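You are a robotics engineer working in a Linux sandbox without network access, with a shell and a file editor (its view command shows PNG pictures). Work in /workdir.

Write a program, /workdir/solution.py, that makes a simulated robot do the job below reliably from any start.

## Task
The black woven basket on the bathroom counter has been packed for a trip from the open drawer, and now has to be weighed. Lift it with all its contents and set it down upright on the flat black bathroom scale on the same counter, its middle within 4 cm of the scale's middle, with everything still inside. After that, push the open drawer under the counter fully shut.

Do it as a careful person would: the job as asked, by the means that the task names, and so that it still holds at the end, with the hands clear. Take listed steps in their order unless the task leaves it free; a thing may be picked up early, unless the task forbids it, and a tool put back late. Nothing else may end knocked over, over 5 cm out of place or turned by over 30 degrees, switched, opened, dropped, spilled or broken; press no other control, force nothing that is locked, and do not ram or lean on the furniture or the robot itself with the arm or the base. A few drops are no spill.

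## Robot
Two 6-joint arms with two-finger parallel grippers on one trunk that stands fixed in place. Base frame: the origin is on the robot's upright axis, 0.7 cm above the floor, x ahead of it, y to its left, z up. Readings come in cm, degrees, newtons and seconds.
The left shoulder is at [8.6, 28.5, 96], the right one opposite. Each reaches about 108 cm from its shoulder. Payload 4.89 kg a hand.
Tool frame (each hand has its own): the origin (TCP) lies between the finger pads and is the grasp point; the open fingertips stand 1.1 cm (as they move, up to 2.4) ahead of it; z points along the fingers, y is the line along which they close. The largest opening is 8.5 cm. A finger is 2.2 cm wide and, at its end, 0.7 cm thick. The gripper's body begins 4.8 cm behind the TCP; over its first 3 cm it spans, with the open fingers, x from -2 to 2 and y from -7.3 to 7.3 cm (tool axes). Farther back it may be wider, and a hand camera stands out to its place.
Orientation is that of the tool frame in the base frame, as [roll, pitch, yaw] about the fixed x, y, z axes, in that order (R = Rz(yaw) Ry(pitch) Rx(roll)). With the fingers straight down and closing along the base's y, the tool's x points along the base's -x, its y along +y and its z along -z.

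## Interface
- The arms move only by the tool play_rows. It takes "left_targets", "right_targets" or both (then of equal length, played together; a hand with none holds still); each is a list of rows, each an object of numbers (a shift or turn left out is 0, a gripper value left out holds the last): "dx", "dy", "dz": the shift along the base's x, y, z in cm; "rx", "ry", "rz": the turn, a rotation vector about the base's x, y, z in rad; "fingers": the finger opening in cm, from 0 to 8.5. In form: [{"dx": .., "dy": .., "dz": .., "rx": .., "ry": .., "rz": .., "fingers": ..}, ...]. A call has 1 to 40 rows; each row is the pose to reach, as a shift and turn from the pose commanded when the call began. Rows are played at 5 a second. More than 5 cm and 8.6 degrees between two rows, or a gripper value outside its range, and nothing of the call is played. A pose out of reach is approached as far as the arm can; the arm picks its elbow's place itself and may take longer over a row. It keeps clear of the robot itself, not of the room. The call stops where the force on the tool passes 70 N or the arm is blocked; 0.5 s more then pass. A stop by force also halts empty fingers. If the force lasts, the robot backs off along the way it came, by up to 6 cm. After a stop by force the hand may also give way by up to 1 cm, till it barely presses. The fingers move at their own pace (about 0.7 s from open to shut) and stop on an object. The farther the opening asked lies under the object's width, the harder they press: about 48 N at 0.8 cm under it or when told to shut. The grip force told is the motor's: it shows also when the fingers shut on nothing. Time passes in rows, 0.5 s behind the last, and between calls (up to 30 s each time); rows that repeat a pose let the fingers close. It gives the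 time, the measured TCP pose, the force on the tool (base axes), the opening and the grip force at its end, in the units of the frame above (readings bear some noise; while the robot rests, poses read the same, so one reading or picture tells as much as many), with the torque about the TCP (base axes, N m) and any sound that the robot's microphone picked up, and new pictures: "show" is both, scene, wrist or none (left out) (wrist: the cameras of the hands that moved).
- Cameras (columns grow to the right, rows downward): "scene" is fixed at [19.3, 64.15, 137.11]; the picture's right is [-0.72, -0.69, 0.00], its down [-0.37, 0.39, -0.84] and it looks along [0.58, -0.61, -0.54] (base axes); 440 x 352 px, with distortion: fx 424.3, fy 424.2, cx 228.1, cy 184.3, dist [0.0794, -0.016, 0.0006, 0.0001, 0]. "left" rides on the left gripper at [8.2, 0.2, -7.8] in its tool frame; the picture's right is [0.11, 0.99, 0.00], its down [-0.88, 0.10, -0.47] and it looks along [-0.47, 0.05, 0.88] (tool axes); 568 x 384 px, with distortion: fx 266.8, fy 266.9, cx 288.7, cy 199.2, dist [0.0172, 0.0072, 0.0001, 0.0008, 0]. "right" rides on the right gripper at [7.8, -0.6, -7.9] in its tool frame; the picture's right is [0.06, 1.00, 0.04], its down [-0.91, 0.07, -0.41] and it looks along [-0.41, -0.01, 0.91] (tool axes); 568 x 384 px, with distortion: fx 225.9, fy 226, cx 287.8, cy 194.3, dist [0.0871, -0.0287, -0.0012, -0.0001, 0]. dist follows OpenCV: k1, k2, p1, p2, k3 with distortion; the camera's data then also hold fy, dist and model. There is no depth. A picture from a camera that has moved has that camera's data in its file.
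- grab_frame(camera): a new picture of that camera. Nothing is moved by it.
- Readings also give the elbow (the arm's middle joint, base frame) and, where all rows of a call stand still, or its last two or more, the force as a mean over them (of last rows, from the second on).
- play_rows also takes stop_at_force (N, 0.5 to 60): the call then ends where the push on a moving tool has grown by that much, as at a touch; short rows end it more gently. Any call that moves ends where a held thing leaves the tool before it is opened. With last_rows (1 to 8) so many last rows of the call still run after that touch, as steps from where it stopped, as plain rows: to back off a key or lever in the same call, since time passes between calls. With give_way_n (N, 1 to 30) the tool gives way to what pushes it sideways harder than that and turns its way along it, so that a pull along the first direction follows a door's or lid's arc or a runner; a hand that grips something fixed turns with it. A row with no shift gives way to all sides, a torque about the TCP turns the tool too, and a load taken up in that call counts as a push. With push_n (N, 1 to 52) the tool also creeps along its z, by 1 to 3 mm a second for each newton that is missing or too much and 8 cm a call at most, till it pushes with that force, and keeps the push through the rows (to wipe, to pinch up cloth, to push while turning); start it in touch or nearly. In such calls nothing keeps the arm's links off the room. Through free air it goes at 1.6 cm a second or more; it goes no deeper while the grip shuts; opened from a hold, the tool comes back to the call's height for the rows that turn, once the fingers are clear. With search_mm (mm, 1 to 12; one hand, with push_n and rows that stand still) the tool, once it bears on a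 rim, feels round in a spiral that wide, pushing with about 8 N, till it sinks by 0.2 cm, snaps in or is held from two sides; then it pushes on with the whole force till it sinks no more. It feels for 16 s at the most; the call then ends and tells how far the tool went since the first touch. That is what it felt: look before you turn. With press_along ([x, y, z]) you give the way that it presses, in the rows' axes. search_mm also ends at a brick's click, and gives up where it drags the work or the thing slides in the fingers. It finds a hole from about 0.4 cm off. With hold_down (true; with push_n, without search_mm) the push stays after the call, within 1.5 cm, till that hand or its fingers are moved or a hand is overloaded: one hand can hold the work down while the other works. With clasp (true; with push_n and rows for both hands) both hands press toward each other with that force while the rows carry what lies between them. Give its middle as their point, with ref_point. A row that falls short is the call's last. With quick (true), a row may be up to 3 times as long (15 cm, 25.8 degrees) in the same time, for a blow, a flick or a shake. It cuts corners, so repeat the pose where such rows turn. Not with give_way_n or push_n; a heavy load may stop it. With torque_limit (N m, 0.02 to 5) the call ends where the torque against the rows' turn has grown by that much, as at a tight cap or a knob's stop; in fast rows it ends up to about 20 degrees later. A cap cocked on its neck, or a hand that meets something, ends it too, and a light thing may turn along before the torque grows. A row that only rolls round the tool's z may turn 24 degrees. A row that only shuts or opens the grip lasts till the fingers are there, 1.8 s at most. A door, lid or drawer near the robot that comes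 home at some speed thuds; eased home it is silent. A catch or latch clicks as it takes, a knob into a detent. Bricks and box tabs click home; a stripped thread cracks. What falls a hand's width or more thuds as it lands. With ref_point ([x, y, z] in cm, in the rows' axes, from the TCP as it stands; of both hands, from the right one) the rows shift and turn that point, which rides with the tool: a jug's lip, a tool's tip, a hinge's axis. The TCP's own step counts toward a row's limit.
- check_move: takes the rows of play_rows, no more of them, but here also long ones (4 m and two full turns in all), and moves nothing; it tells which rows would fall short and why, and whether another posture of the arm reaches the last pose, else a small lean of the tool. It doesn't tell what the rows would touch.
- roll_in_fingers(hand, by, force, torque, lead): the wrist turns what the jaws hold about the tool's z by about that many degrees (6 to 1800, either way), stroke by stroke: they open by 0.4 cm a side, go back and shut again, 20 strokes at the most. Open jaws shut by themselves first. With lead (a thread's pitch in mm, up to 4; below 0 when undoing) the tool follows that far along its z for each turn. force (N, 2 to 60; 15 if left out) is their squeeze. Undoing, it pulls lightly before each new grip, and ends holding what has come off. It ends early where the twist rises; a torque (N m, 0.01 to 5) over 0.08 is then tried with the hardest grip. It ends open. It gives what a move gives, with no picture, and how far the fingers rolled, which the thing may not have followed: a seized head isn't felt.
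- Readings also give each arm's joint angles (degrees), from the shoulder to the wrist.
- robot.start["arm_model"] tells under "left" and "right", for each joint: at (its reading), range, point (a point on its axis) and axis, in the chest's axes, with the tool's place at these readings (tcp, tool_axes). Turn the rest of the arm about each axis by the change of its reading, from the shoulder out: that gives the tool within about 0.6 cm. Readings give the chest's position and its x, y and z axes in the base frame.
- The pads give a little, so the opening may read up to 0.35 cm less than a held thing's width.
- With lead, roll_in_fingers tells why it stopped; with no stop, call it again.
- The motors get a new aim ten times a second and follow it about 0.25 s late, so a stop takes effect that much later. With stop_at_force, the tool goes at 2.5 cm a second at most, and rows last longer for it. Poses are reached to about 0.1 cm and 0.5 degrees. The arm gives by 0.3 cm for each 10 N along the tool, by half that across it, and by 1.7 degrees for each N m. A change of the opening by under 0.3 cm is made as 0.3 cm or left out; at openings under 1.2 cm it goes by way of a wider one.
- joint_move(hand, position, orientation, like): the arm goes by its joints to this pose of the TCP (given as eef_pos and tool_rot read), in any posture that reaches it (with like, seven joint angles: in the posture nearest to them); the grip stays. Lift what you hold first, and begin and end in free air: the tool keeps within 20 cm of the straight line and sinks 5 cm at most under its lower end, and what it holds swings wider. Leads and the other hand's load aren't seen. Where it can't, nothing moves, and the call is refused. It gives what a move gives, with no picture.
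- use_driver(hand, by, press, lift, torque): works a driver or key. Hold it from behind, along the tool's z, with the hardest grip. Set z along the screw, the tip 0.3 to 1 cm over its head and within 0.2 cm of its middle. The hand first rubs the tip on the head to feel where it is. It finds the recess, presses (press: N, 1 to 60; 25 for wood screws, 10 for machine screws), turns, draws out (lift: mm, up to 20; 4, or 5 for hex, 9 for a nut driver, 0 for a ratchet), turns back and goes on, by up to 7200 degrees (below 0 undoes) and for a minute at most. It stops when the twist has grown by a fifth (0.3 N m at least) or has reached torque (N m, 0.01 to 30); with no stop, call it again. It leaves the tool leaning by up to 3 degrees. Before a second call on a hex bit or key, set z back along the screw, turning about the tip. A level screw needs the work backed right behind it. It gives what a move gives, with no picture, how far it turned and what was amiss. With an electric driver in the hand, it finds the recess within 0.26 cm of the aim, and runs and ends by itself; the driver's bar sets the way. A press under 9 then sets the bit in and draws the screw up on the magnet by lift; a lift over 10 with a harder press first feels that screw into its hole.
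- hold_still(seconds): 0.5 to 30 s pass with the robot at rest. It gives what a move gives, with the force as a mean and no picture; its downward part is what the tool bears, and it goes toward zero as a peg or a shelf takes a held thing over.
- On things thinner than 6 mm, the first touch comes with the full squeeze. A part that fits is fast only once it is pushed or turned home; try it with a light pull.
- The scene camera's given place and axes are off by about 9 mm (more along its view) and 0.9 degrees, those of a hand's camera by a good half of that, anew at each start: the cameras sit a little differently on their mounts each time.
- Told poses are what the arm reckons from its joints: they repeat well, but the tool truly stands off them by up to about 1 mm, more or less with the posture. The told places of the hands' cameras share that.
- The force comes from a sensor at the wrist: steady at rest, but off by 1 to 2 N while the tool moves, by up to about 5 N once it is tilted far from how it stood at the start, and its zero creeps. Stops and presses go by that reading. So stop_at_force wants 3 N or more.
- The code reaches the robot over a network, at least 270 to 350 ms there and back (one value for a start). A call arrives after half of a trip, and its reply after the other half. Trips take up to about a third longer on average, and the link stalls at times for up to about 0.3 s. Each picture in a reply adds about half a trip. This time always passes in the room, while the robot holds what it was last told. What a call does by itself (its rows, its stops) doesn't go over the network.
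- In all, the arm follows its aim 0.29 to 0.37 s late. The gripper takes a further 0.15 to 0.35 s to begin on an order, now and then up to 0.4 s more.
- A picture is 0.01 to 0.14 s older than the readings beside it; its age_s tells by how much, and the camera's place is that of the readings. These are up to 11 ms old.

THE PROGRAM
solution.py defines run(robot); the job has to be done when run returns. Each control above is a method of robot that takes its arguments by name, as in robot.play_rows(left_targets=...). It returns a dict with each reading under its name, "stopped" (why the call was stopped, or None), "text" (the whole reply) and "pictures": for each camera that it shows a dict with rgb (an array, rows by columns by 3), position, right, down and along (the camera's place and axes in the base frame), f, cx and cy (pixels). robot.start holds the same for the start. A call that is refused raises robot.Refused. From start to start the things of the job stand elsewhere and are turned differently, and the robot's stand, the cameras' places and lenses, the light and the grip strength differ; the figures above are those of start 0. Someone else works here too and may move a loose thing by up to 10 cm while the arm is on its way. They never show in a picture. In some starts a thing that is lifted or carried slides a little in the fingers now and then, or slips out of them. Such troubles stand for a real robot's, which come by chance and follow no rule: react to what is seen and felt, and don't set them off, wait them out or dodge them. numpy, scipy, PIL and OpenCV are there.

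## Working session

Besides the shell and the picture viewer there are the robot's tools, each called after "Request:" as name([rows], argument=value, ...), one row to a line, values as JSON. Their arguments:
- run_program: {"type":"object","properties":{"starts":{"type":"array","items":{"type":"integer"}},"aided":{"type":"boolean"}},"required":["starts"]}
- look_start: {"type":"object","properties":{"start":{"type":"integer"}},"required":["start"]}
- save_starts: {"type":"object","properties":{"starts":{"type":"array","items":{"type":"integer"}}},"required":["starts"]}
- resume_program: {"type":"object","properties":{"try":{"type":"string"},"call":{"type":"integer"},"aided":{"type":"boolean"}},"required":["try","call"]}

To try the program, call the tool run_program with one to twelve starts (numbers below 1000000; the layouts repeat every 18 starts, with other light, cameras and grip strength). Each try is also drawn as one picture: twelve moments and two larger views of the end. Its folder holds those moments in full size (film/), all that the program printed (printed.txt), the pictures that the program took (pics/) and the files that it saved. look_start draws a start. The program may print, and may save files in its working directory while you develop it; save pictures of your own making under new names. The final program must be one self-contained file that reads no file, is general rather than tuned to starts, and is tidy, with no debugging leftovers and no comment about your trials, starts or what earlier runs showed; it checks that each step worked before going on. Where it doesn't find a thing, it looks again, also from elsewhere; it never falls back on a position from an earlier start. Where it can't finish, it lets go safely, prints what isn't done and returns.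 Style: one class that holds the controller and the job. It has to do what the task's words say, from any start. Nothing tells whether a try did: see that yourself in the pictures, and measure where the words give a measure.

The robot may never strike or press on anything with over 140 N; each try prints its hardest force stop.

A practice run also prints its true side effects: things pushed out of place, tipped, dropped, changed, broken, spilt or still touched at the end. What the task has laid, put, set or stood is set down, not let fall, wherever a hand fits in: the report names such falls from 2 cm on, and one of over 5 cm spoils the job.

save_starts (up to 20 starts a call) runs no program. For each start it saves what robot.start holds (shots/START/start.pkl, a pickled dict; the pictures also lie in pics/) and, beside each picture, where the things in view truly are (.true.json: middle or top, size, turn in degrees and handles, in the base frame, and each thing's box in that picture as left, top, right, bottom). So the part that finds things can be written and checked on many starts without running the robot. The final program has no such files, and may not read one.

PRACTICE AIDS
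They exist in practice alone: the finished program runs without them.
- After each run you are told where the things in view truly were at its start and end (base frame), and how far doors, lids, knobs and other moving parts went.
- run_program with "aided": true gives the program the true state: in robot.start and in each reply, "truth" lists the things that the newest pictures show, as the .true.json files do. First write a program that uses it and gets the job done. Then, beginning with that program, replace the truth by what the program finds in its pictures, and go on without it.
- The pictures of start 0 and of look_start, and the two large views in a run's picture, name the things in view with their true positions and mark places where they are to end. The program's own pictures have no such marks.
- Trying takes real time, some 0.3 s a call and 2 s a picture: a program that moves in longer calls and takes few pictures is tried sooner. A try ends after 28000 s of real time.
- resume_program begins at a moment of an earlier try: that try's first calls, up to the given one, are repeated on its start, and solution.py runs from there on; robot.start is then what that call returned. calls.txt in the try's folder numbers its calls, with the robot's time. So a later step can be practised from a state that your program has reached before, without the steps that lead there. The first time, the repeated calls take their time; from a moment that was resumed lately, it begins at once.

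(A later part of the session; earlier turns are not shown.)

```bash
cd /workdir; cat dev/wrap.py; ls runs | tail -20; for d in runs/031_*; do echo == $d; cat $d/log.txt | cut -c1-170 | head -60; done | head -150
```

```text
# ---- development wrapper
import pickle as _pk
_log=None
def _w(*a): print(*a,file=_log,flush=True)
class _Proxy:
    def __init__(s,r): s.r=r; s.start=r.start; s.Refused=r.Refused; s.rec=[('start',{},r.start)]; s.truth={}; s.up(r.start)
    def up(s,r):
        t=r.get('truth') or []
        if isinstance(t,dict): t=t.get('things',[])
        for x in t: s.truth[x['name']]=x
    def __getattr__(s,n):
        def f(**k):
            import sys
            r=getattr(s.r,n)(**k); s.rec.append((n,k,r)); s.up(r)
            if n=='play_rows':
                fr=sys._getframe(1)
                while fr.f_code.co_name in('play','move','move_hands','travel','reach'): fr=fr.f_back
                b=s.truth.get('black woven basket'); d=s.truth.get('top far right counter drawer')
                _w(len(s.rec)-1,fr.f_code.co_name,r['time'],r['left_eef_pos'],r['left_contact_force'],r['left_moment'],r['left_opening'],r['left_finger_force'],*([b['centre'],b['yaw'],b['tilt']]+[(turn(yaw=b['yaw']+180).T@(np.array(s.truth[n]['centre'])-b['centre'])).round(1)[:2].tolist() for n in ['vapor rub box','hairbrush'] if n in s.truth] if b else []),d['now'] if d else '',(r['stopped'] or '').replace('the force on the tool changed by as much as was asked','TOUCH').split(';')[0][:170],*[x[:150] for x in r['text'].split('\n') if 'heard' in x or 'reach' in x])
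            return r
        return f
_judge,_locate=judge,locate; _J=[]
def judge(*a):
    r=_judge(*a); _J.append(r); return r
def locate(views,shape,*a,**k):
    _J.clear(); r=_locate(views,shape,*a,**k); b=max(_J,key=lambda j:j.score)
    _w('  LOC',{id(BASKET):'basket',id(SCALE):'scale',id(DRAWER_TOP):'drawer'}[id(shape)],len(views),np.round(b.pose,2).tolist(),'sight %.2f share %.2f score %.2f'%(b.in_sight,b.share,b.score),'NONE' if r is None else '')
    return r
_open=drawer_opening
def drawer_opening(v,d):
    r=_open(v,d); _w('  OPEN %.2f (/k %.2f) handle'%(r,r/d[SIZE]),placed(d,HANDLE).round(2).tolist()); return r
def run(robot):
    global _log
    _log=open('log.txt','w'); p=_Proxy(robot)
    try: Job(p).run()
    finally: _pk.dump(p.rec,open('rec.pkl','wb'))
027_start117
027_start120
028_start200
028_start201
028_start202
028_start203
028_start204
028_start205
028_start206
028_start207
028_start208
028_start209
028_start210
028_start211
029_start209
030_start209
031_start119
031_start120
031_start209
031_start210
== runs/031_start119
1 survey 2.2 [53.45, 16.76, 123.04] [0.9, 0.3, -0.2] [-0.04, 0.13, -0.03] 8.53 0.1 [68.4, -27.0, 81.3] 176.0 0 [-1.1, -6.1] [2.8, 4.5] 9.21 
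2 survey 5.8 [78.06, 17.97, 121.98] [0.4, 0.8, 0.5] [-0.08, 0.11, -0.04] 8.53 0.1 [68.4, -27.0, 81.3] 176.0 0 [-1.1, -6.1] [2.8, 4.5] 9.21 
5 survey 9.0 [77.97, 36.11, 122.0] [1.1, -0.1, 0.3] [0.04, 0.21, -0.07] 8.53 0.0 [68.4, -27.0, 81.3] 176.0 0 [-1.1, -6.1] [2.8, 4.5] 9.21 
  LOC basket 2 [67.87, -27.11, 75.9, -0.0, -0.0, -3.96, 0.94] sight 0.85 share 0.96 score 1.07 
  LOC scale 2 [77.91, 14.01, 74.27, -0.0, 0.0, -2.82, 0.94] sight 0.98 share 0.97 score 0.83 
8 inspect_basket 16.1 [58.84, -21.2, 109.32] [1.2, 0.3, 1.1] [0.03, 0.24, -0.08] 8.53 0.0 [68.4, -27.0, 81.3] 176.0 0 [-1.1, -6.1] [2.8, 4.5] 9.21 
  LOC basket 1 [68.19, -27.24, 74.58, 0.0, 0.0, -3.13, 0.94] sight 0.93 share 0.90 score 0.49 
12 grip_basket 19.8 [56.59, -27.45, 93.66] [1.2, 0.0, 0.0] [0.01, 0.21, -0.05] 4.62 0.0 [68.4, -27.0, 81.3] 176.0 0 [-1.1, -6.1] [2.8, 4.5] 9.21 
14 grip_basket 24.3 [58.15, -27.5, 87.0] [0.6, -0.3, 1.0] [0.08, 0.15, -0.01] 4.62 0.0 [68.4, -27.0, 81.3] 176.0 0 [-1.1, -6.1] [2.8, 4.5] 9.21 
16 grip_basket 27.4 [58.17, -27.5, 87.03] [1.3, 0.0, 1.9] [0.06, 0.14, 0.0] 1.39 0.2 [68.4, -27.0, 81.3] 176.0 0 [-1.1, -6.1] [2.8, 4.5] 9.21 
17 grip_basket 31.5 [59.05, -27.62, 83.35] [0.5, 0.3, 0.8] [0.01, 0.18, -0.02] 1.36 0.1 [68.4, -27.0, 81.3] 176.0 0 [-1.1, -6.1] [2.8, 4.5] 9.21 stopped in row 16 (left h
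18 grip_basket 33.5 [59.03, -27.59, 83.4] [2.2, 1.4, 0.8] [0.1, 0.38, -0.09] 0.68 92.2 [68.1, -27.0, 81.3] 176.0 0 [-1.2, -6.1] [2.8, 4.5] 9.21 
   REL t34 inhand [9.04, 1.1, -2.02] dyaw -0.7 tilt 0 ft [-8.3, 4.1] | [-1.2, -6.1, 3.0] 8 0 [-0.1, 4.6, 0.2] 86 0 [2.8, 4.5, 3.1] 264 0
20 carry_to_scale 36.6 [58.89, -27.6, 84.68] [1.7, -2.6, 2.0] [0.09, 0.54, 0.03] 0.68 53.6 [68.3, -27.0, 81.3] 176.0 0 [-1.0, -6.1] [2.7, 4.5] 9.21 
21 carry_to_scale 38.4 [58.87, -27.59, 84.68] [2.6, -1.3, 1.3] [0.07, 0.59, 0.05] 0.68 92.8 [68.3, -27.0, 81.3] 176.0 0 [-1.1, -6.1] [2.7, 4.5] 9.21 
22 carry_to_scale 40.9 [58.87, -27.6, 85.09] [1.4, 0.9, -8.2] [-0.18, 0.99, -0.08] 0.68 92.3 [68.3, -27.0, 81.8] 176.0 1 [-1.1, -6.1] [2.7, 4.4] 9.21 
23 carry_to_scale 42.8 [59.17, -26.19, 85.36] [1.3, 0.5, -8.5] [-0.14, 1.02, -0.04] 0.71 93.2 [68.6, -25.7, 81.7] 176.0 1 [-1.0, -6.0] [2.8, 4.5] 9.21 stopped in row 3 (l
24 carry_to_scale 44.9 [59.19, -26.13, 85.77] [-0.1, 0.8, -8.3] [-0.19, 0.84, 0.01] 0.71 92.6 [68.7, -25.7, 82.1] 176.0 1 [-1.1, -6.0] [2.7, 4.6] 9.21 
25 carry_to_scale 62.5 [69.46, 13.53, 88.09] [1.2, 0.2, -7.8] [-0.1, 1.02, -0.06] 0.71 92.7 [78.9, 14.0, 84.5] 176.0 1 [-1.1, -6.0] [2.8, 4.6] 9.21 
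   REL t62 inhand [9.4, 0.96, -3.61] dyaw -0.9 tilt 1 ft [-10.1, 2.9] | [-1.1, -6.0, 3.0] 8 1 [-0.1, 4.6, 0.1] 86 1 [2.8, 4.6, 3.0] 264 1
26 set_down_basket 64.7 [69.47, 13.58, 87.2] [0.8, 0.3, -5.5] [0.13, 0.88, -0.04] 0.71 93.0 [78.9, 14.1, 83.6] 176.0 1 [-1.0, -6.1] [2.8, 4.5] 9.21 stopped in row 7 (left
27 set_down_basket 66.5 [69.41, 13.54, 87.14] [1.1, -0.9, -0.6] [0.29, 0.78, -0.1] 0.71 92.6 [78.9, 14.1, 83.6] 176.0 1 [-1.1, -6.1] [2.7, 4.5] 9.21 
28 release_basket 69.1 [69.38, 13.53, 87.15] [0.5, 0.3, 0.2] [-0.01, 0.12, -0.02] 2.04 0.0 [78.9, 14.1, 83.5] 176.0 0 [-1.1, -6.1] [2.8, 4.4] 9.21 
29 release_basket 74.7 [66.93, 13.5, 97.59] [1.9, -0.1, -0.3] [0.02, 0.29, -0.08] 2.04 0.1 [78.9, 14.1, 83.5] 176.0 0 [-1.1, -6.1] [2.8, 4.4] 9.21 
   REL t75 inhand [11.94, 1.12, -14.09] dyaw -1.4 tilt 0 ft [-20.3, -7.9] | [-1.1, -6.1, 3.0] 8 0 [-0.1, 4.6, 0.2] 86 0 [2.8, 4.4, 3.1] 264 0
30 inspect_basket 77.8 [69.56, 19.78, 112.2] [1.7, 0.0, 0.1] [0.01, 0.26, -0.1] 8.53 0.1 [78.9, 14.1, 83.5] 176.0 0 [-1.1, -6.1] [2.8, 4.4] 9.21 
  LOC basket 1 [78.69, 13.82, 76.72, 0.0, 0.0, -3.78, 0.94] sight 0.68 share 0.96 score 0.47 
33 inspect_scale 81.4 [58.02, 33.99, 110.26] [1.6, -0.5, 0.5] [0.1, 0.27, -0.06] 8.53 0.0 [78.9, 14.1, 83.5] 176.0 0 [-1.1, -6.1] [2.8, 4.4] 9.21 
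  LOC scale 2 [77.71, 14.32, 75.15, 0.0, 0.0, -3.28, 0.94] sight 0.43 share 0.88 score 0.40 
== runs/031_start120
1 survey 1.6 [52.27, 37.29, 123.03] [-0.5, -0.1, 0.0] [0.0, -0.06, -0.01] 8.5 0.0 [77.0, -13.9, 86.2] -178.0 0 [-1.1, -6.5] [2.9, 4.8] 9.75 
2 survey 5.3 [78.03, 17.96, 121.99] [-1.1, -1.4, 1.7] [0.21, -0.1, 0.07] 8.5 0.0 [77.0, -13.9, 86.2] -178.0 0 [-1.1, -6.5] [2.9, 4.8] 9.75 
5 survey 9.3 [78.04, 35.98, 122.0] [-1.2, -1.8, 1.8] [0.27, -0.12, 0.09] 8.5 0.0 [77.0, -13.9, 86.2] -178.0 0 [-1.1, -6.5] [2.9, 4.8] 9.75 
  LOC basket 2 [76.53, -14.32, 80.15, -0.0, 0.0, 2.69, 0.99] sight 0.85 share 0.95 score 0.81 
  LOC scale 2 [85.56, 20.29, 79.94, 0.0, -0.0, 1.19, 0.99] sight 0.99 share 0.97 score 1.10 
8 inspect_basket 16.4 [67.57, -8.26, 114.08] [-1.4, -2.3, 1.3] [0.28, -0.15, 0.16] 8.5 0.1 [77.0, -13.9, 86.2] -178.0 0 [-1.1, -6.5] [2.9, 4.8] 9.75 
  LOC basket 1 [76.73, -13.81, 80.36, 0.0, -0.0, 2.57, 0.99] sight 0.74 share 0.86 score 0.29 
12 grip_basket 20.1 [64.6, -15.23, 100.17] [-0.5, -1.4, 1.4] [0.21, -0.01, 0.06] 4.64 0.1 [77.0, -13.9, 86.2] -178.0 0 [-1.1, -6.5] [2.9, 4.8] 9.75 
14 grip_basket 24.8 [66.33, -15.11, 93.34] [-0.5, -2.0, 1.7] [0.27, -0.02, 0.09] 4.64 0.1 [77.0, -13.9, 86.2] -178.0 0 [-1.1, -6.5] [2.9, 4.8] 9.75 
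16 grip_basket 28.6 [66.33, -15.12, 93.36] [-0.7, -1.9, 1.2] [0.24, -0.05, 0.1] 1.44 0.0 [77.0, -13.9, 86.2] -178.0 0 [-1.1, -6.5] [2.9, 4.8] 9.75 
17 grip_basket 33.0 [67.36, -15.14, 88.81] [-0.6, -2.0, 2.3] [0.3, 0.0, 0.09] 1.44 0.1 [77.0, -13.9, 86.2] -178.0 0 [-1.1, -6.5] [2.9, 4.8] 9.75 stopped in row 18 (left h
18 grip_basket 35.9 [67.33, -15.15, 88.82] [0.4, -0.6, 1.0] [0.39, 0.09, 0.17] 0.7 19.6 [76.9, -13.9, 86.2] -178.0 0 [-1.1, -6.5] [2.9, 4.7] 9.75 
   REL t36 inhand [9.63, 0.65, -2.56] dyaw -1.0 tilt 0 ft [-9.2, 3.9] | [-1.1, -6.4, 3.1] 8 0 [-0.2, 4.9, 0.2] 86 0 [2.9, 4.8, 3.2] 264 0
20 carry_to_scale 38.9 [67.25, -15.23, 89.61] [-0.6, -1.3, -8.0] [0.01, 0.8, 0.05] 0.86 20.0 [76.7, -14.1, 86.5] -178.0 3 [-1.0, -6.4] [3.1, 4.8] 9.75 
21 carry_to_scale 54.5 [76.64, 19.29, 92.35] [-0.7, -2.0, -8.4] [0.07, 0.86, 0.08] 0.9 20.1 [86.2, 20.1, 89.6] -180.0 0 [-1.1, -6.4] [2.9, 4.8] 9.75 
   REL t54 inhand [9.49, 0.63, -3.01] dyaw -1.1 tilt 0 ft [-9.3, 4.0] | [-1.1, -6.4, 3.2] 8 0 [-0.2, 4.9, 0.2] 86 0 [2.9, 4.8, 3.2] 264 0
22 set_down_basket 56.9 [76.62, 19.28, 91.16] [-0.8, -1.6, -6.8] [0.13, 0.77, 0.11] 0.86 19.9 [86.2, 20.1, 88.5] -180.0 0 [-1.1, -6.4] [2.9, 4.8] 9.75 stopped in row 8 (l
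23 set_down_basket 58.6 [76.56, 19.39, 91.12] [-0.6, -0.7, 0.5] [0.04, 0.71, 0.14] 0.86 19.3 [86.2, 20.2, 88.5] -180.0 0 [-1.2, -6.4] [2.8, 4.8] 9.75 
24 release_basket 62.1 [76.44, 19.36, 91.13] [-0.6, -2.0, 2.8] [0.31, 0.01, 0.09] 1.99 0.0 [86.1, 20.2, 88.5] -180.0 0 [-1.1, -6.5] [2.9, 4.8] 9.75 
25 release_basket 67.6 [73.89, 19.21, 101.47] [-0.1, -1.6, 1.0] [0.2, 0.02, 0.03] 1.99 0.2 [86.1, 20.2, 88.5] -180.0 0 [-1.1, -6.5] [2.9, 4.8] 9.75 
   REL t68 inhand [11.84, 0.73, -13.33] dyaw -1.0 tilt 0 ft [-19.6, -6.4] | [-1.1, -6.5, 3.2] 8 0 [-0.2, 4.8, 0.2] 86 0 [2.9, 4.8, 3.3] 264 0
26 inspect_basket 70.7 [77.05, 26.41, 116.3] [-1.1, -2.3, 1.7] [0.31, -0.09, 0.12] 8.46 0.1 [86.1, 20.2, 88.5] -180.0 0 [-1.1, -6.5] [2.9, 4.8] 9.75 
  LOC basket 1 [86.05, 20.34, 82.59, 0.0, 0.0, 0.52, 0.99] sight 0.68 share 0.98 score 0.47 
29 inspect_scale 74.2 [65.58, 40.24, 115.91] [-0.8, -2.9, 1.7] [0.4, -0.05, 0.12] 8.46 0.1 [86.1, 20.2, 88.5] -180.0 0 [-1.1, -6.5] [2.9, 4.8] 9.75 
  LOC scale 2 [85.23, 20.17, 79.55, 0.0, 0.0, 1.31, 0.99] sight 0.50 share 0.93 score 0.53 
== runs/031_start209
1 survey 2.0 [59.97, 31.85, 122.99] [-0.2, 0.1, -0.3] [-0.01, -0.03, 0.01] 8.52 0.1 [68.4, -27.0, 81.3] 176.0 0 [-1.1, -6.1] [2.8, 4.5] 9.21 
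2 survey 5.6 [78.05, 17.93, 121.99] [-0.9, 1.1, -0.8] [-0.18, -0.14, 0.04] 8.52 0.0 [68.4, -27.0, 81.3] 176.0 0 [-1.1, -6.1] [2.8, 4.5] 9.21 
5 survey 8.9 [77.95, 36.07, 122.01] [-0.7, 1.4, -1.1] [-0.24, -0.12, 0.02] 8.52 0.0 [68.4, -27.0, 81.3] 176.0 0 [-1.1, -6.1] [2.8, 4.5] 9.21 
  LOC basket 2 [68.2, -26.42, 76.01, 0.0, -0.0, -3.53, 0.94] sight 0.80 share 0.97 score 1.02 
  LOC scale 2 [78.77, 14.79, 75.69, 0.0, 0.0, -3.72, 0.94] sight 0.86 share 0.98 score 0.91 
8 inspect_basket 15.9 [59.21, -20.45, 109.37] [-0.8, 1.8, -1.1] [-0.27, -0.15, 0.01] 8.52 0.0 [68.4, -27.0, 81.3] 176.0 0 [-1.1, -6.1] [2.8, 4.5] 9.21 
  LOC basket 1 [69.07, -26.58, 76.14, 0.0, 0.0, -4.12, 0.94] sight 0.93 share 0.90 score 0.47 
12 grip_basket 19.6 [57.49, -26.62, 95.34] [-0.8, 1.0, -0.4] [-0.14, -0.12, 0.03] 4.65 0.0 [68.4, -27.0, 81.3] 176.0 0 [-1.1, -6.1] [2.8, 4.5] 9.21 
14 grip_basket 24.3 [59.01, -26.65, 88.49] [-0.8, 1.0, -1.0] [-0.17, -0.14, 0.04] 4.65 0.0 [68.4, -27.0, 81.3] 176.0 0 [-1.1, -6.1] [2.8, 4.5] 9.21 
16 grip_basket 27.6 [58.97, -26.66, 88.49] [-0.6, 0.8, -0.7] [-0.12, -0.1, 0.02] 1.41 0.1 [68.8, -27.0, 81.3] 176.0 0 [-1.1, -6.1] [2.7, 4.5] 9.21 
17 grip_basket 32.5 [60.24, -26.8, 83.49] [-0.5, 1.0, -0.3] [-0.14, -0.08, 0.01] 1.41 0.0 [68.9, -27.0, 81.3] 176.0 0 [-1.1, -6.1] [2.7, 4.5] 9.21 stopped in row 20 (left
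18 grip_basket 35.3 [60.21, -26.81, 83.52] [-0.6, 1.4, -2.1] [-0.33, 0.14, 0.07] 0.69 35.0 [69.2, -27.3, 81.3] 175.0 0 [-1.0, -6.0] [2.8, 4.6] 9.21 
   REL t35 inhand [9.03, 0.2, -2.12] dyaw -0.7 tilt 0 ft [-8.5, 4.0] | [-1.0, -6.0, 3.0] 8 0 [-0.1, 4.6, 0.2] 86 0 [2.8, 4.6, 3.1] 264 0
20 carry_to_scale 38.4 [60.11, -26.83, 84.54] [-0.4, 1.8, -7.8] [-0.26, 0.49, 0.01] 0.69 34.5 [69.2, -27.3, 82.5] 175.0 1 [-1.1, -6.0] [2.7, 4.6] 9.21 
21 carry_to_scale 57.5 [70.29, 14.45, 86.7] [-1.2, 1.2, -7.3] [-0.21, 0.45, 0.04] 0.69 34.7 [79.4, 14.0, 84.3] 176.0 1 [-1.1, -6.0] [2.8, 4.6] 9.21 
   REL t58 inhand [9.12, 0.15, -2.41] dyaw -0.3 tilt 1 ft [-8.8, 4.0] | [-1.1, -6.0, 3.0] 8 1 [-0.1, 4.6, 0.2] 86 1 [2.8, 4.6, 3.1] 264 1
22 set_down_basket 59.5 [70.22, 14.37, 85.91] [-1.0, 1.3, -6.5] [-0.25, 0.48, 0.01] 0.69 34.6 [79.4, 14.0, 83.5] 176.0 1 [-1.2, -6.1] [2.8, 4.5] 9.21 stopped in row 5 (le
23 set_down_basket 61.2 [70.24, 14.47, 85.91] [0.3, 1.0, -0.7] [-0.11, 0.29, -0.06] 0.69 34.6 [79.4, 14.1, 83.6] 176.0 1 [-1.1, -6.1] [2.8, 4.5] 9.21 
24 release_basket 63.8 [70.17, 14.46, 85.91] [-1.0, 1.3, -0.8] [-0.21, -0.15, 0.03] 2.04 0.1 [79.4, 14.1, 83.5] 176.0 0 [-1.2, -6.1] [2.8, 4.5] 9.21 
25 release_basket 69.4 [67.76, 14.55, 96.37] [-0.8, 1.3, -0.8] [-0.19, -0.12, 0.01] 2.04 0.1 [79.4, 14.1, 83.5] 176.0 0 [-1.2, -6.1] [2.8, 4.5] 9.21 
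   REL t69 inhand [11.65, 0.3, -12.86] dyaw -0.3 tilt 0 ft [-19.1, -6.7] | [-1.2, -6.1, 3.0] 8 0 [-0.1, 4.6, 0.2] 86 0 [2.8, 4.5, 3.1] 264 0
26 inspect_basket 72.7 [70.47, 20.78, 110.94] [-1.7, 1.5, -0.8] [-0.23, -0.24, 0.07] 8.52 0.0 [79.4, 14.1, 83.5] 176.0 0 [-1.2, -6.1] [2.8, 4.5] 9.21 
  LOC basket 1 [80.01, 14.48, 78.26, 0.0, 0.0, -4.91, 0.94] sight 0.68 share 0.98 score 0.47 
29 inspect_scale 76.2 [58.73, 34.76, 111.69] [-1.0, 1.1, -0.9] [-0.17, -0.16, 0.04] 8.52 0.0 [79.4, 14.1, 83.5] 176.0 0 [-1.2, -6.1] [2.8, 4.5] 9.21 
  LOC scale 2 [78.05, 14.6, 77.0, 0.0, 0.0, -4.7, 0.94] sight 0.51 share 0.86 score 0.45 
== runs/031_start210
1 survey 1.9 [60.01, 34.84, 122.95] [-0.4, -0.9, -1.1] [0.13, -0.07, 0.0] 8.52 0.1 [77.0, -13.9, 86.2] -178.0 0 [-1.1, -6.5] [2.9, 4.8] 9.75 
2 survey 5.5 [77.97, 18.02, 122.07] [0.9, -0.6, -1.2] [0.03, 0.08, 0.0] 8.52 0.1 [77.0, -13.9, 86.2] -178.0 0 [-1.1, -6.5] [2.9, 4.8] 9.75 
5 survey 8.7 [77.98, 36.03, 121.98] [0.1, -1.2, -1.2] [0.09, -0.03, 0.07] 8.52 0.1 [77.0, -13.9, 86.2] -178.0 0 [-1.1, -6.5] [2.9, 4.8] 9.75 
  LOC basket 2 [77.13, -14.05, 79.03, -0.0, -0.0, 2.98, 1.0] sight 0.82 share 0.96 score 1.02 
  LOC scale 2 [85.26, 19.66, 78.82, -0.0, 0.0, 0.78, 1.0] sight 0.97 share 0.97 score 0.98 
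8 inspect_basket 15.2 [68.18, -8.09, 113.14] [0.2, 0.0, -1.5] [-0.08, -0.04, 0.04] 8.52 0.0 [77.0, -13.9, 86.2] -178.0 0 [-1.1, -6.5] [2.9, 4.8] 9.75 
  LOC basket 1 [76.63, -14.39, 79.12, 0.0, 0.0, 2.1, 1.0] sight 0.80 share 0.84 score 0.38 
12 grip_basket 18.9 [64.49, -15.77, 99.08] [0.7, -0.4, -1.2] [0.02, 0.04, 0.02] 4.64 0.0 [77.0, -13.9, 86.2] -178.0 0 [-1.1, -6.5] [2.9, 4.8] 9.75 
14 grip_basket 23.6 [66.02, -15.61, 92.25] [-0.8, -1.3, -0.5] [0.16, -0.11, 0.11] 4.64 0.1 [77.0, -13.9, 86.2] -178.0 0 [-1.1, -6.5] [2.9, 4.8] 9.75 
16 grip_basket 26.8 [66.08, -15.57, 92.31] [1.4, 1.2, -0.4] [0.1, -0.11, 0.13] 1.48 0.8 [76.8, -14.0, 86.2] -178.0 0 [-1.2, -6.5] [3.0, 4.8] 9.75 
17 grip_basket 29.2 [66.36, -15.69, 90.73] [-0.2, -0.2, -1.5] [-0.02, -0.1, 0.04] 1.45 0.0 [76.7, -14.0, 86.2] -178.0 0 [-1.2, -6.5] [2.8, 4.7] 9.75 stopped in row 8 (lef
   REL t29 inhand [10.4, 1.29, -4.53] dyaw -0.3 tilt 0 ft [-11.1, 2.0] | [-1.2, -6.5, 3.1] 8 0 [-0.1, 4.8, 0.2] 86 0 [2.8, 4.7, 3.2] 264 0
19 release_basket 31.3 [66.37, -15.67, 90.82] [0.0, -0.3, -1.3] [0.0, -0.06, 0.03] 2.04 0.1 [76.7, -14.0, 86.2] -178.0 0 [-1.2, -6.5] [2.8, 4.7] 9.75 
20 release_basket 36.9 [63.89, -15.73, 101.47] [-0.6, -0.7, -1.6] [0.04, -0.16, 0.08] 2.04 0.0 [76.7, -14.0, 86.2] -178.0 0 [-1.2, -6.5] [2.8, 4.7] 9.75 
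21 inspect_basket 38.9 [67.61, -8.41, 113.26] [-0.5, -1.1, -1.3] [0.06, -0.11, 0.1] 8.52 0.0 [76.7, -14.0, 86.2] -178.0 0 [-1.2, -6.5] [2.8, 4.7] 9.75 
  LOC basket 1 [76.4, -14.48, 79.09, 0.0, -0.0, 1.22, 1.0] sight 0.77 share 0.90 score 0.39 
24 inspect_scale 43.9 [65.24, 39.69, 114.81] [0.0, -1.2, -1.3] [0.07, -0.05, 0.09] 8.52 0.1 [76.7, -14.0, 86.2] -178.0 0 [-1.2, -6.5] [2.8, 4.7] 9.75 
  LOC scale 2 [85.23, 19.64, 79.13, 0.01, 0.01, 0.46, 1.0] sight 0.78 share 0.92 score 0.66 
28 grip_basket 49.3 [63.46, -15.75, 99.03] [0.4, -1.2, -0.8] [0.13, 0.02, 0.06] 4.64 0.0 [76.7, -14.0, 86.2] -178.0 0 [-1.2, -6.5] [2.8, 4.7] 9.75 
30 grip_basket 53.8 [64.97, -15.57, 92.27] [-0.3, -1.2, -0.7] [0.13, -0.08, 0.1] 4.64 0.0 [76.7, -14.0, 86.2] -178.0 0 [-1.2, -6.5] [2.8, 4.7] 9.75 
32 grip_basket 57.1 [65.06, -15.52, 92.25] [1.6, 0.5, 0.0] [0.04, -0.21, 0.15] 1.36 1.4 [76.1, -14.1, 86.5] -178.0 4 [-1.5, -6.4] [2.5, 4.8] 9.75 
33 grip_basket 59.9 [65.58, -15.5, 90.29] [1.1, 0.4, 0.3] [0.11, -0.14, 0.07] 1.36 1.2 [75.9, -14.3, 86.2] 179.0 0 [-1.6, -6.5] [2.0, 4.7] 9.75 stopped in row 10 (left ha
   REL t60 inhand [10.33, 0.94, -4.14] dyaw -2.4 tilt 0 ft [-10.7, 2.5] | [-1.7, -6.5, 3.1] 8 0 [-0.3, 4.8, 0.2] 86 0 [1.9, 4.7, 3.2] 265 0
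35 release_basket 62.3 [65.43, -15.58, 90.27] [-0.2, 0.0, -0.8] [-0.02, -0.07, 0.04] 1.96 0.2 [75.9, -14.3, 86.2] 179.0 0 [-1.6, -6.5] [2.0, 4.7] 9.75 
36 release_basket 67.9 [62.98, -15.61, 100.97] [0.3, -1.0, -1.5] [0.08, -0.02, 0.04] 1.96 0.1 [75.9, -14.3, 86.2] 179.0 0 [-1.6, -6.5] [2.0, 4.7] 9.75 
37 inspect_basket 70.1 [67.42, -8.48, 113.24] [0.0, -0.8, -1.5] [0.02, -0.07, 0.08] 8.52 0.0 [75.9, -14.3, 86.2] 179.0 0 [-1.6, -6.5] [2.0, 4.7] 9.75 
  LOC basket 1 [75.48, -14.78, 79.17, 0.0, 0.0, -0.87, 1.0] sight 0.80 share 0.88 score 0.41 
40 inspect_scale 74.9 [65.21, 39.61, 115.11] [0.5, -0.9, -2.2] [-0.01, -0.04, 0.05] 8.52 0.1 [75.9, -14.3, 86.2] 179.0 0 [-1.6, -6.5] [2.0, 4.7] 9.75 
  LOC scale 2 [85.24, 19.66, 79.12, 0.01, 0.01, 0.55, 1.0] sight 0.79 share 0.92 score 0.67 
44 grip_basket 80.4 [64.08, -15.5, 99.06] [0.2, -1.1, -1.3] [0.1, -0.02, 0.06] 4.64 0.0 [75.9, -14.3, 86.2] 179.0 0 [-1.6, -6.5] [2.0, 4.7] 9.75 
46 grip_basket 85.0 [65.67, -15.53, 92.35] [-0.2, -0.2, -1.0] [-0.02, -0.07, 0.06] 4.64 0.2 [75.9, -14.3, 86.2] 179.0 0 [-1.6, -6.5] [2.0, 4.7] 9.75 
48 grip_basket 88.3 [65.67, -15.52, 92.36] [-0.2, -0.3, -1.0] [0.0, -0.07, 0.05] 1.45 0.0 [75.9, -14.3, 86.2] 179.0 0 [-1.6, -6.5] [2.0, 4.7] 9.75 
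49 grip_basket 92.2 [66.53, -15.54, 88.75] [-0.2, -0.9, -0.2] [0.1, -0.05, 0.09] 1.45 0.1 [75.9, -14.3, 86.2] 179.0 0 [-1.6, -6.5] [2.0, 4.7] 9.75 stopped in row 15 (left
50 grip_basket 95.2 [66.47, -15.55, 88.75] [0.5, -1.0, -1.4] [0.06, 0.34, 0.02] 0.71 81.7 [76.1, -14.4, 86.2] 179.0 0 [-1.7, -6.4] [2.0, 4.8] 9.75 
   REL t95 inhand [9.65, 1.26, -2.43] dyaw -0.4 tilt 0 ft [-9.2, 4.0] | [-1.7, -6.4, 3.2] 8 0 [-0.2, 4.8, 0.2] 86 0 [2.0, 4.8, 3.2] 265 0
52 carry_to_scale 99.2 [66.38, -15.51, 89.74] [0.1, -0.6, -8.2] [-0.12, 0.55, 0.07] 0.71 81.4 [76.1, -14.5, 87.4] 178.0 1 [-1.7, -6.5] [1.9, 4.9] 9.75 
53 carry_to_scale 115.0 [76.95, 18.65, 91.97] [0.6, 0.1, -7.1] [-0.17, 0.66, 0.0] 0.71 82.0 [86.6, 19.9, 89.4] 180.0 2 [-1.6, -6.4] [2.4, 4.7] 9.75 
   REL t115 inhand [9.65, 1.13, -2.61] dyaw -0.8 tilt 2 ft [-9.7, 4.5] | [-1.6, -6.4, 3.3] 8 2 [-0.2, 4.8, 0.1] 86 2 [2.4, 4.7, 3.2] 264 2
54 set_down_basket 117.0 [76.96, 18.67, 91.23] [-0.1, -1.1, -5.9] [0.1, 0.52, 0.07] 0.71 81.8 [86.6, 19.9, 88.7] 180.0 1 [-1.6, -6.3] [2.4, 4.7] 9.75 stopped in row 6 (le
55 set_down_basket 118.8 [76.97, 18.65, 91.16] [-0.2, -2.6, -0.5] [0.6, 0.34, 0.03] 0.71 81.6 [86.6, 19.9, 88.6] 180.0 1 [-1.6, -6.4] [2.4, 4.7] 9.75 
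56 release_basket 121.5 [76.92, 18.65, 91.16] [-0.4, -0.8, 0.2] [0.12, -0.05, 0.07] 1.96 0.0 [86.6, 19.9, 88.5] 180.0 0 [-1.6, -6.4] [2.4, 4.6] 9.75 
57 release_basket 127.1 [74.48, 18.45, 101.67] [0.0, -0.5, -1.6] [0.01, -0.06, 0.04] 1.96 0.1 [86.6, 19.9, 88.5] 180.0 0 [-1.6, -6.4] [2.4, 4.6] 9.75 
   REL t127 inhand [12.12, 1.3, -13.19] dyaw -0.6 tilt 0 ft [-19.8, -6.6] | [-1.6, -6.4, 3.2] 8 0 [-0.2, 4.8, 0.2] 86 0 [2.4, 4.6, 3.3] 263 0
58 inspect_basket 130.1 [76.93, 25.57, 116.25] [-0.1, -1.2, -1.3] [0.1, -0.07, 0.09] 8.52 0.0 [86.6, 19.9, 88.5] 180.0 0 [-1.6, -6.4] [2.4, 4.6] 9.75 
  LOC basket 1 [86.25, 19.43, 81.42, 0.0, 0.0, -1.15, 1.0] sight 0.69 share 0.98 score 0.49 
61 inspect_scale 133.7 [65.27, 39.66, 115.1] [0.1, -1.5, -2.1] [0.06, -0.08, 0.1] 8.52 0.0 [86.6, 19.9, 88.5] 180.0 0 [-1.6, -6.4] [2.4, 4.6] 9.75 
  LOC scale 2 [85.65, 19.66, 78.48, -0.0, -0.0, 2.06, 1.0] sight 0.48 share 0.70 score 0.34 
```

```bash
cd /workdir; cp dev/main.py dev/main_v6.py; cp dev/main.py solution.py; python3 -c "import ast,sys; ast.parse(open('solution.py').read()); import solution; print('ok')"; awk 'length>120' solution.py | wc -l
```

```text
ok
0
```

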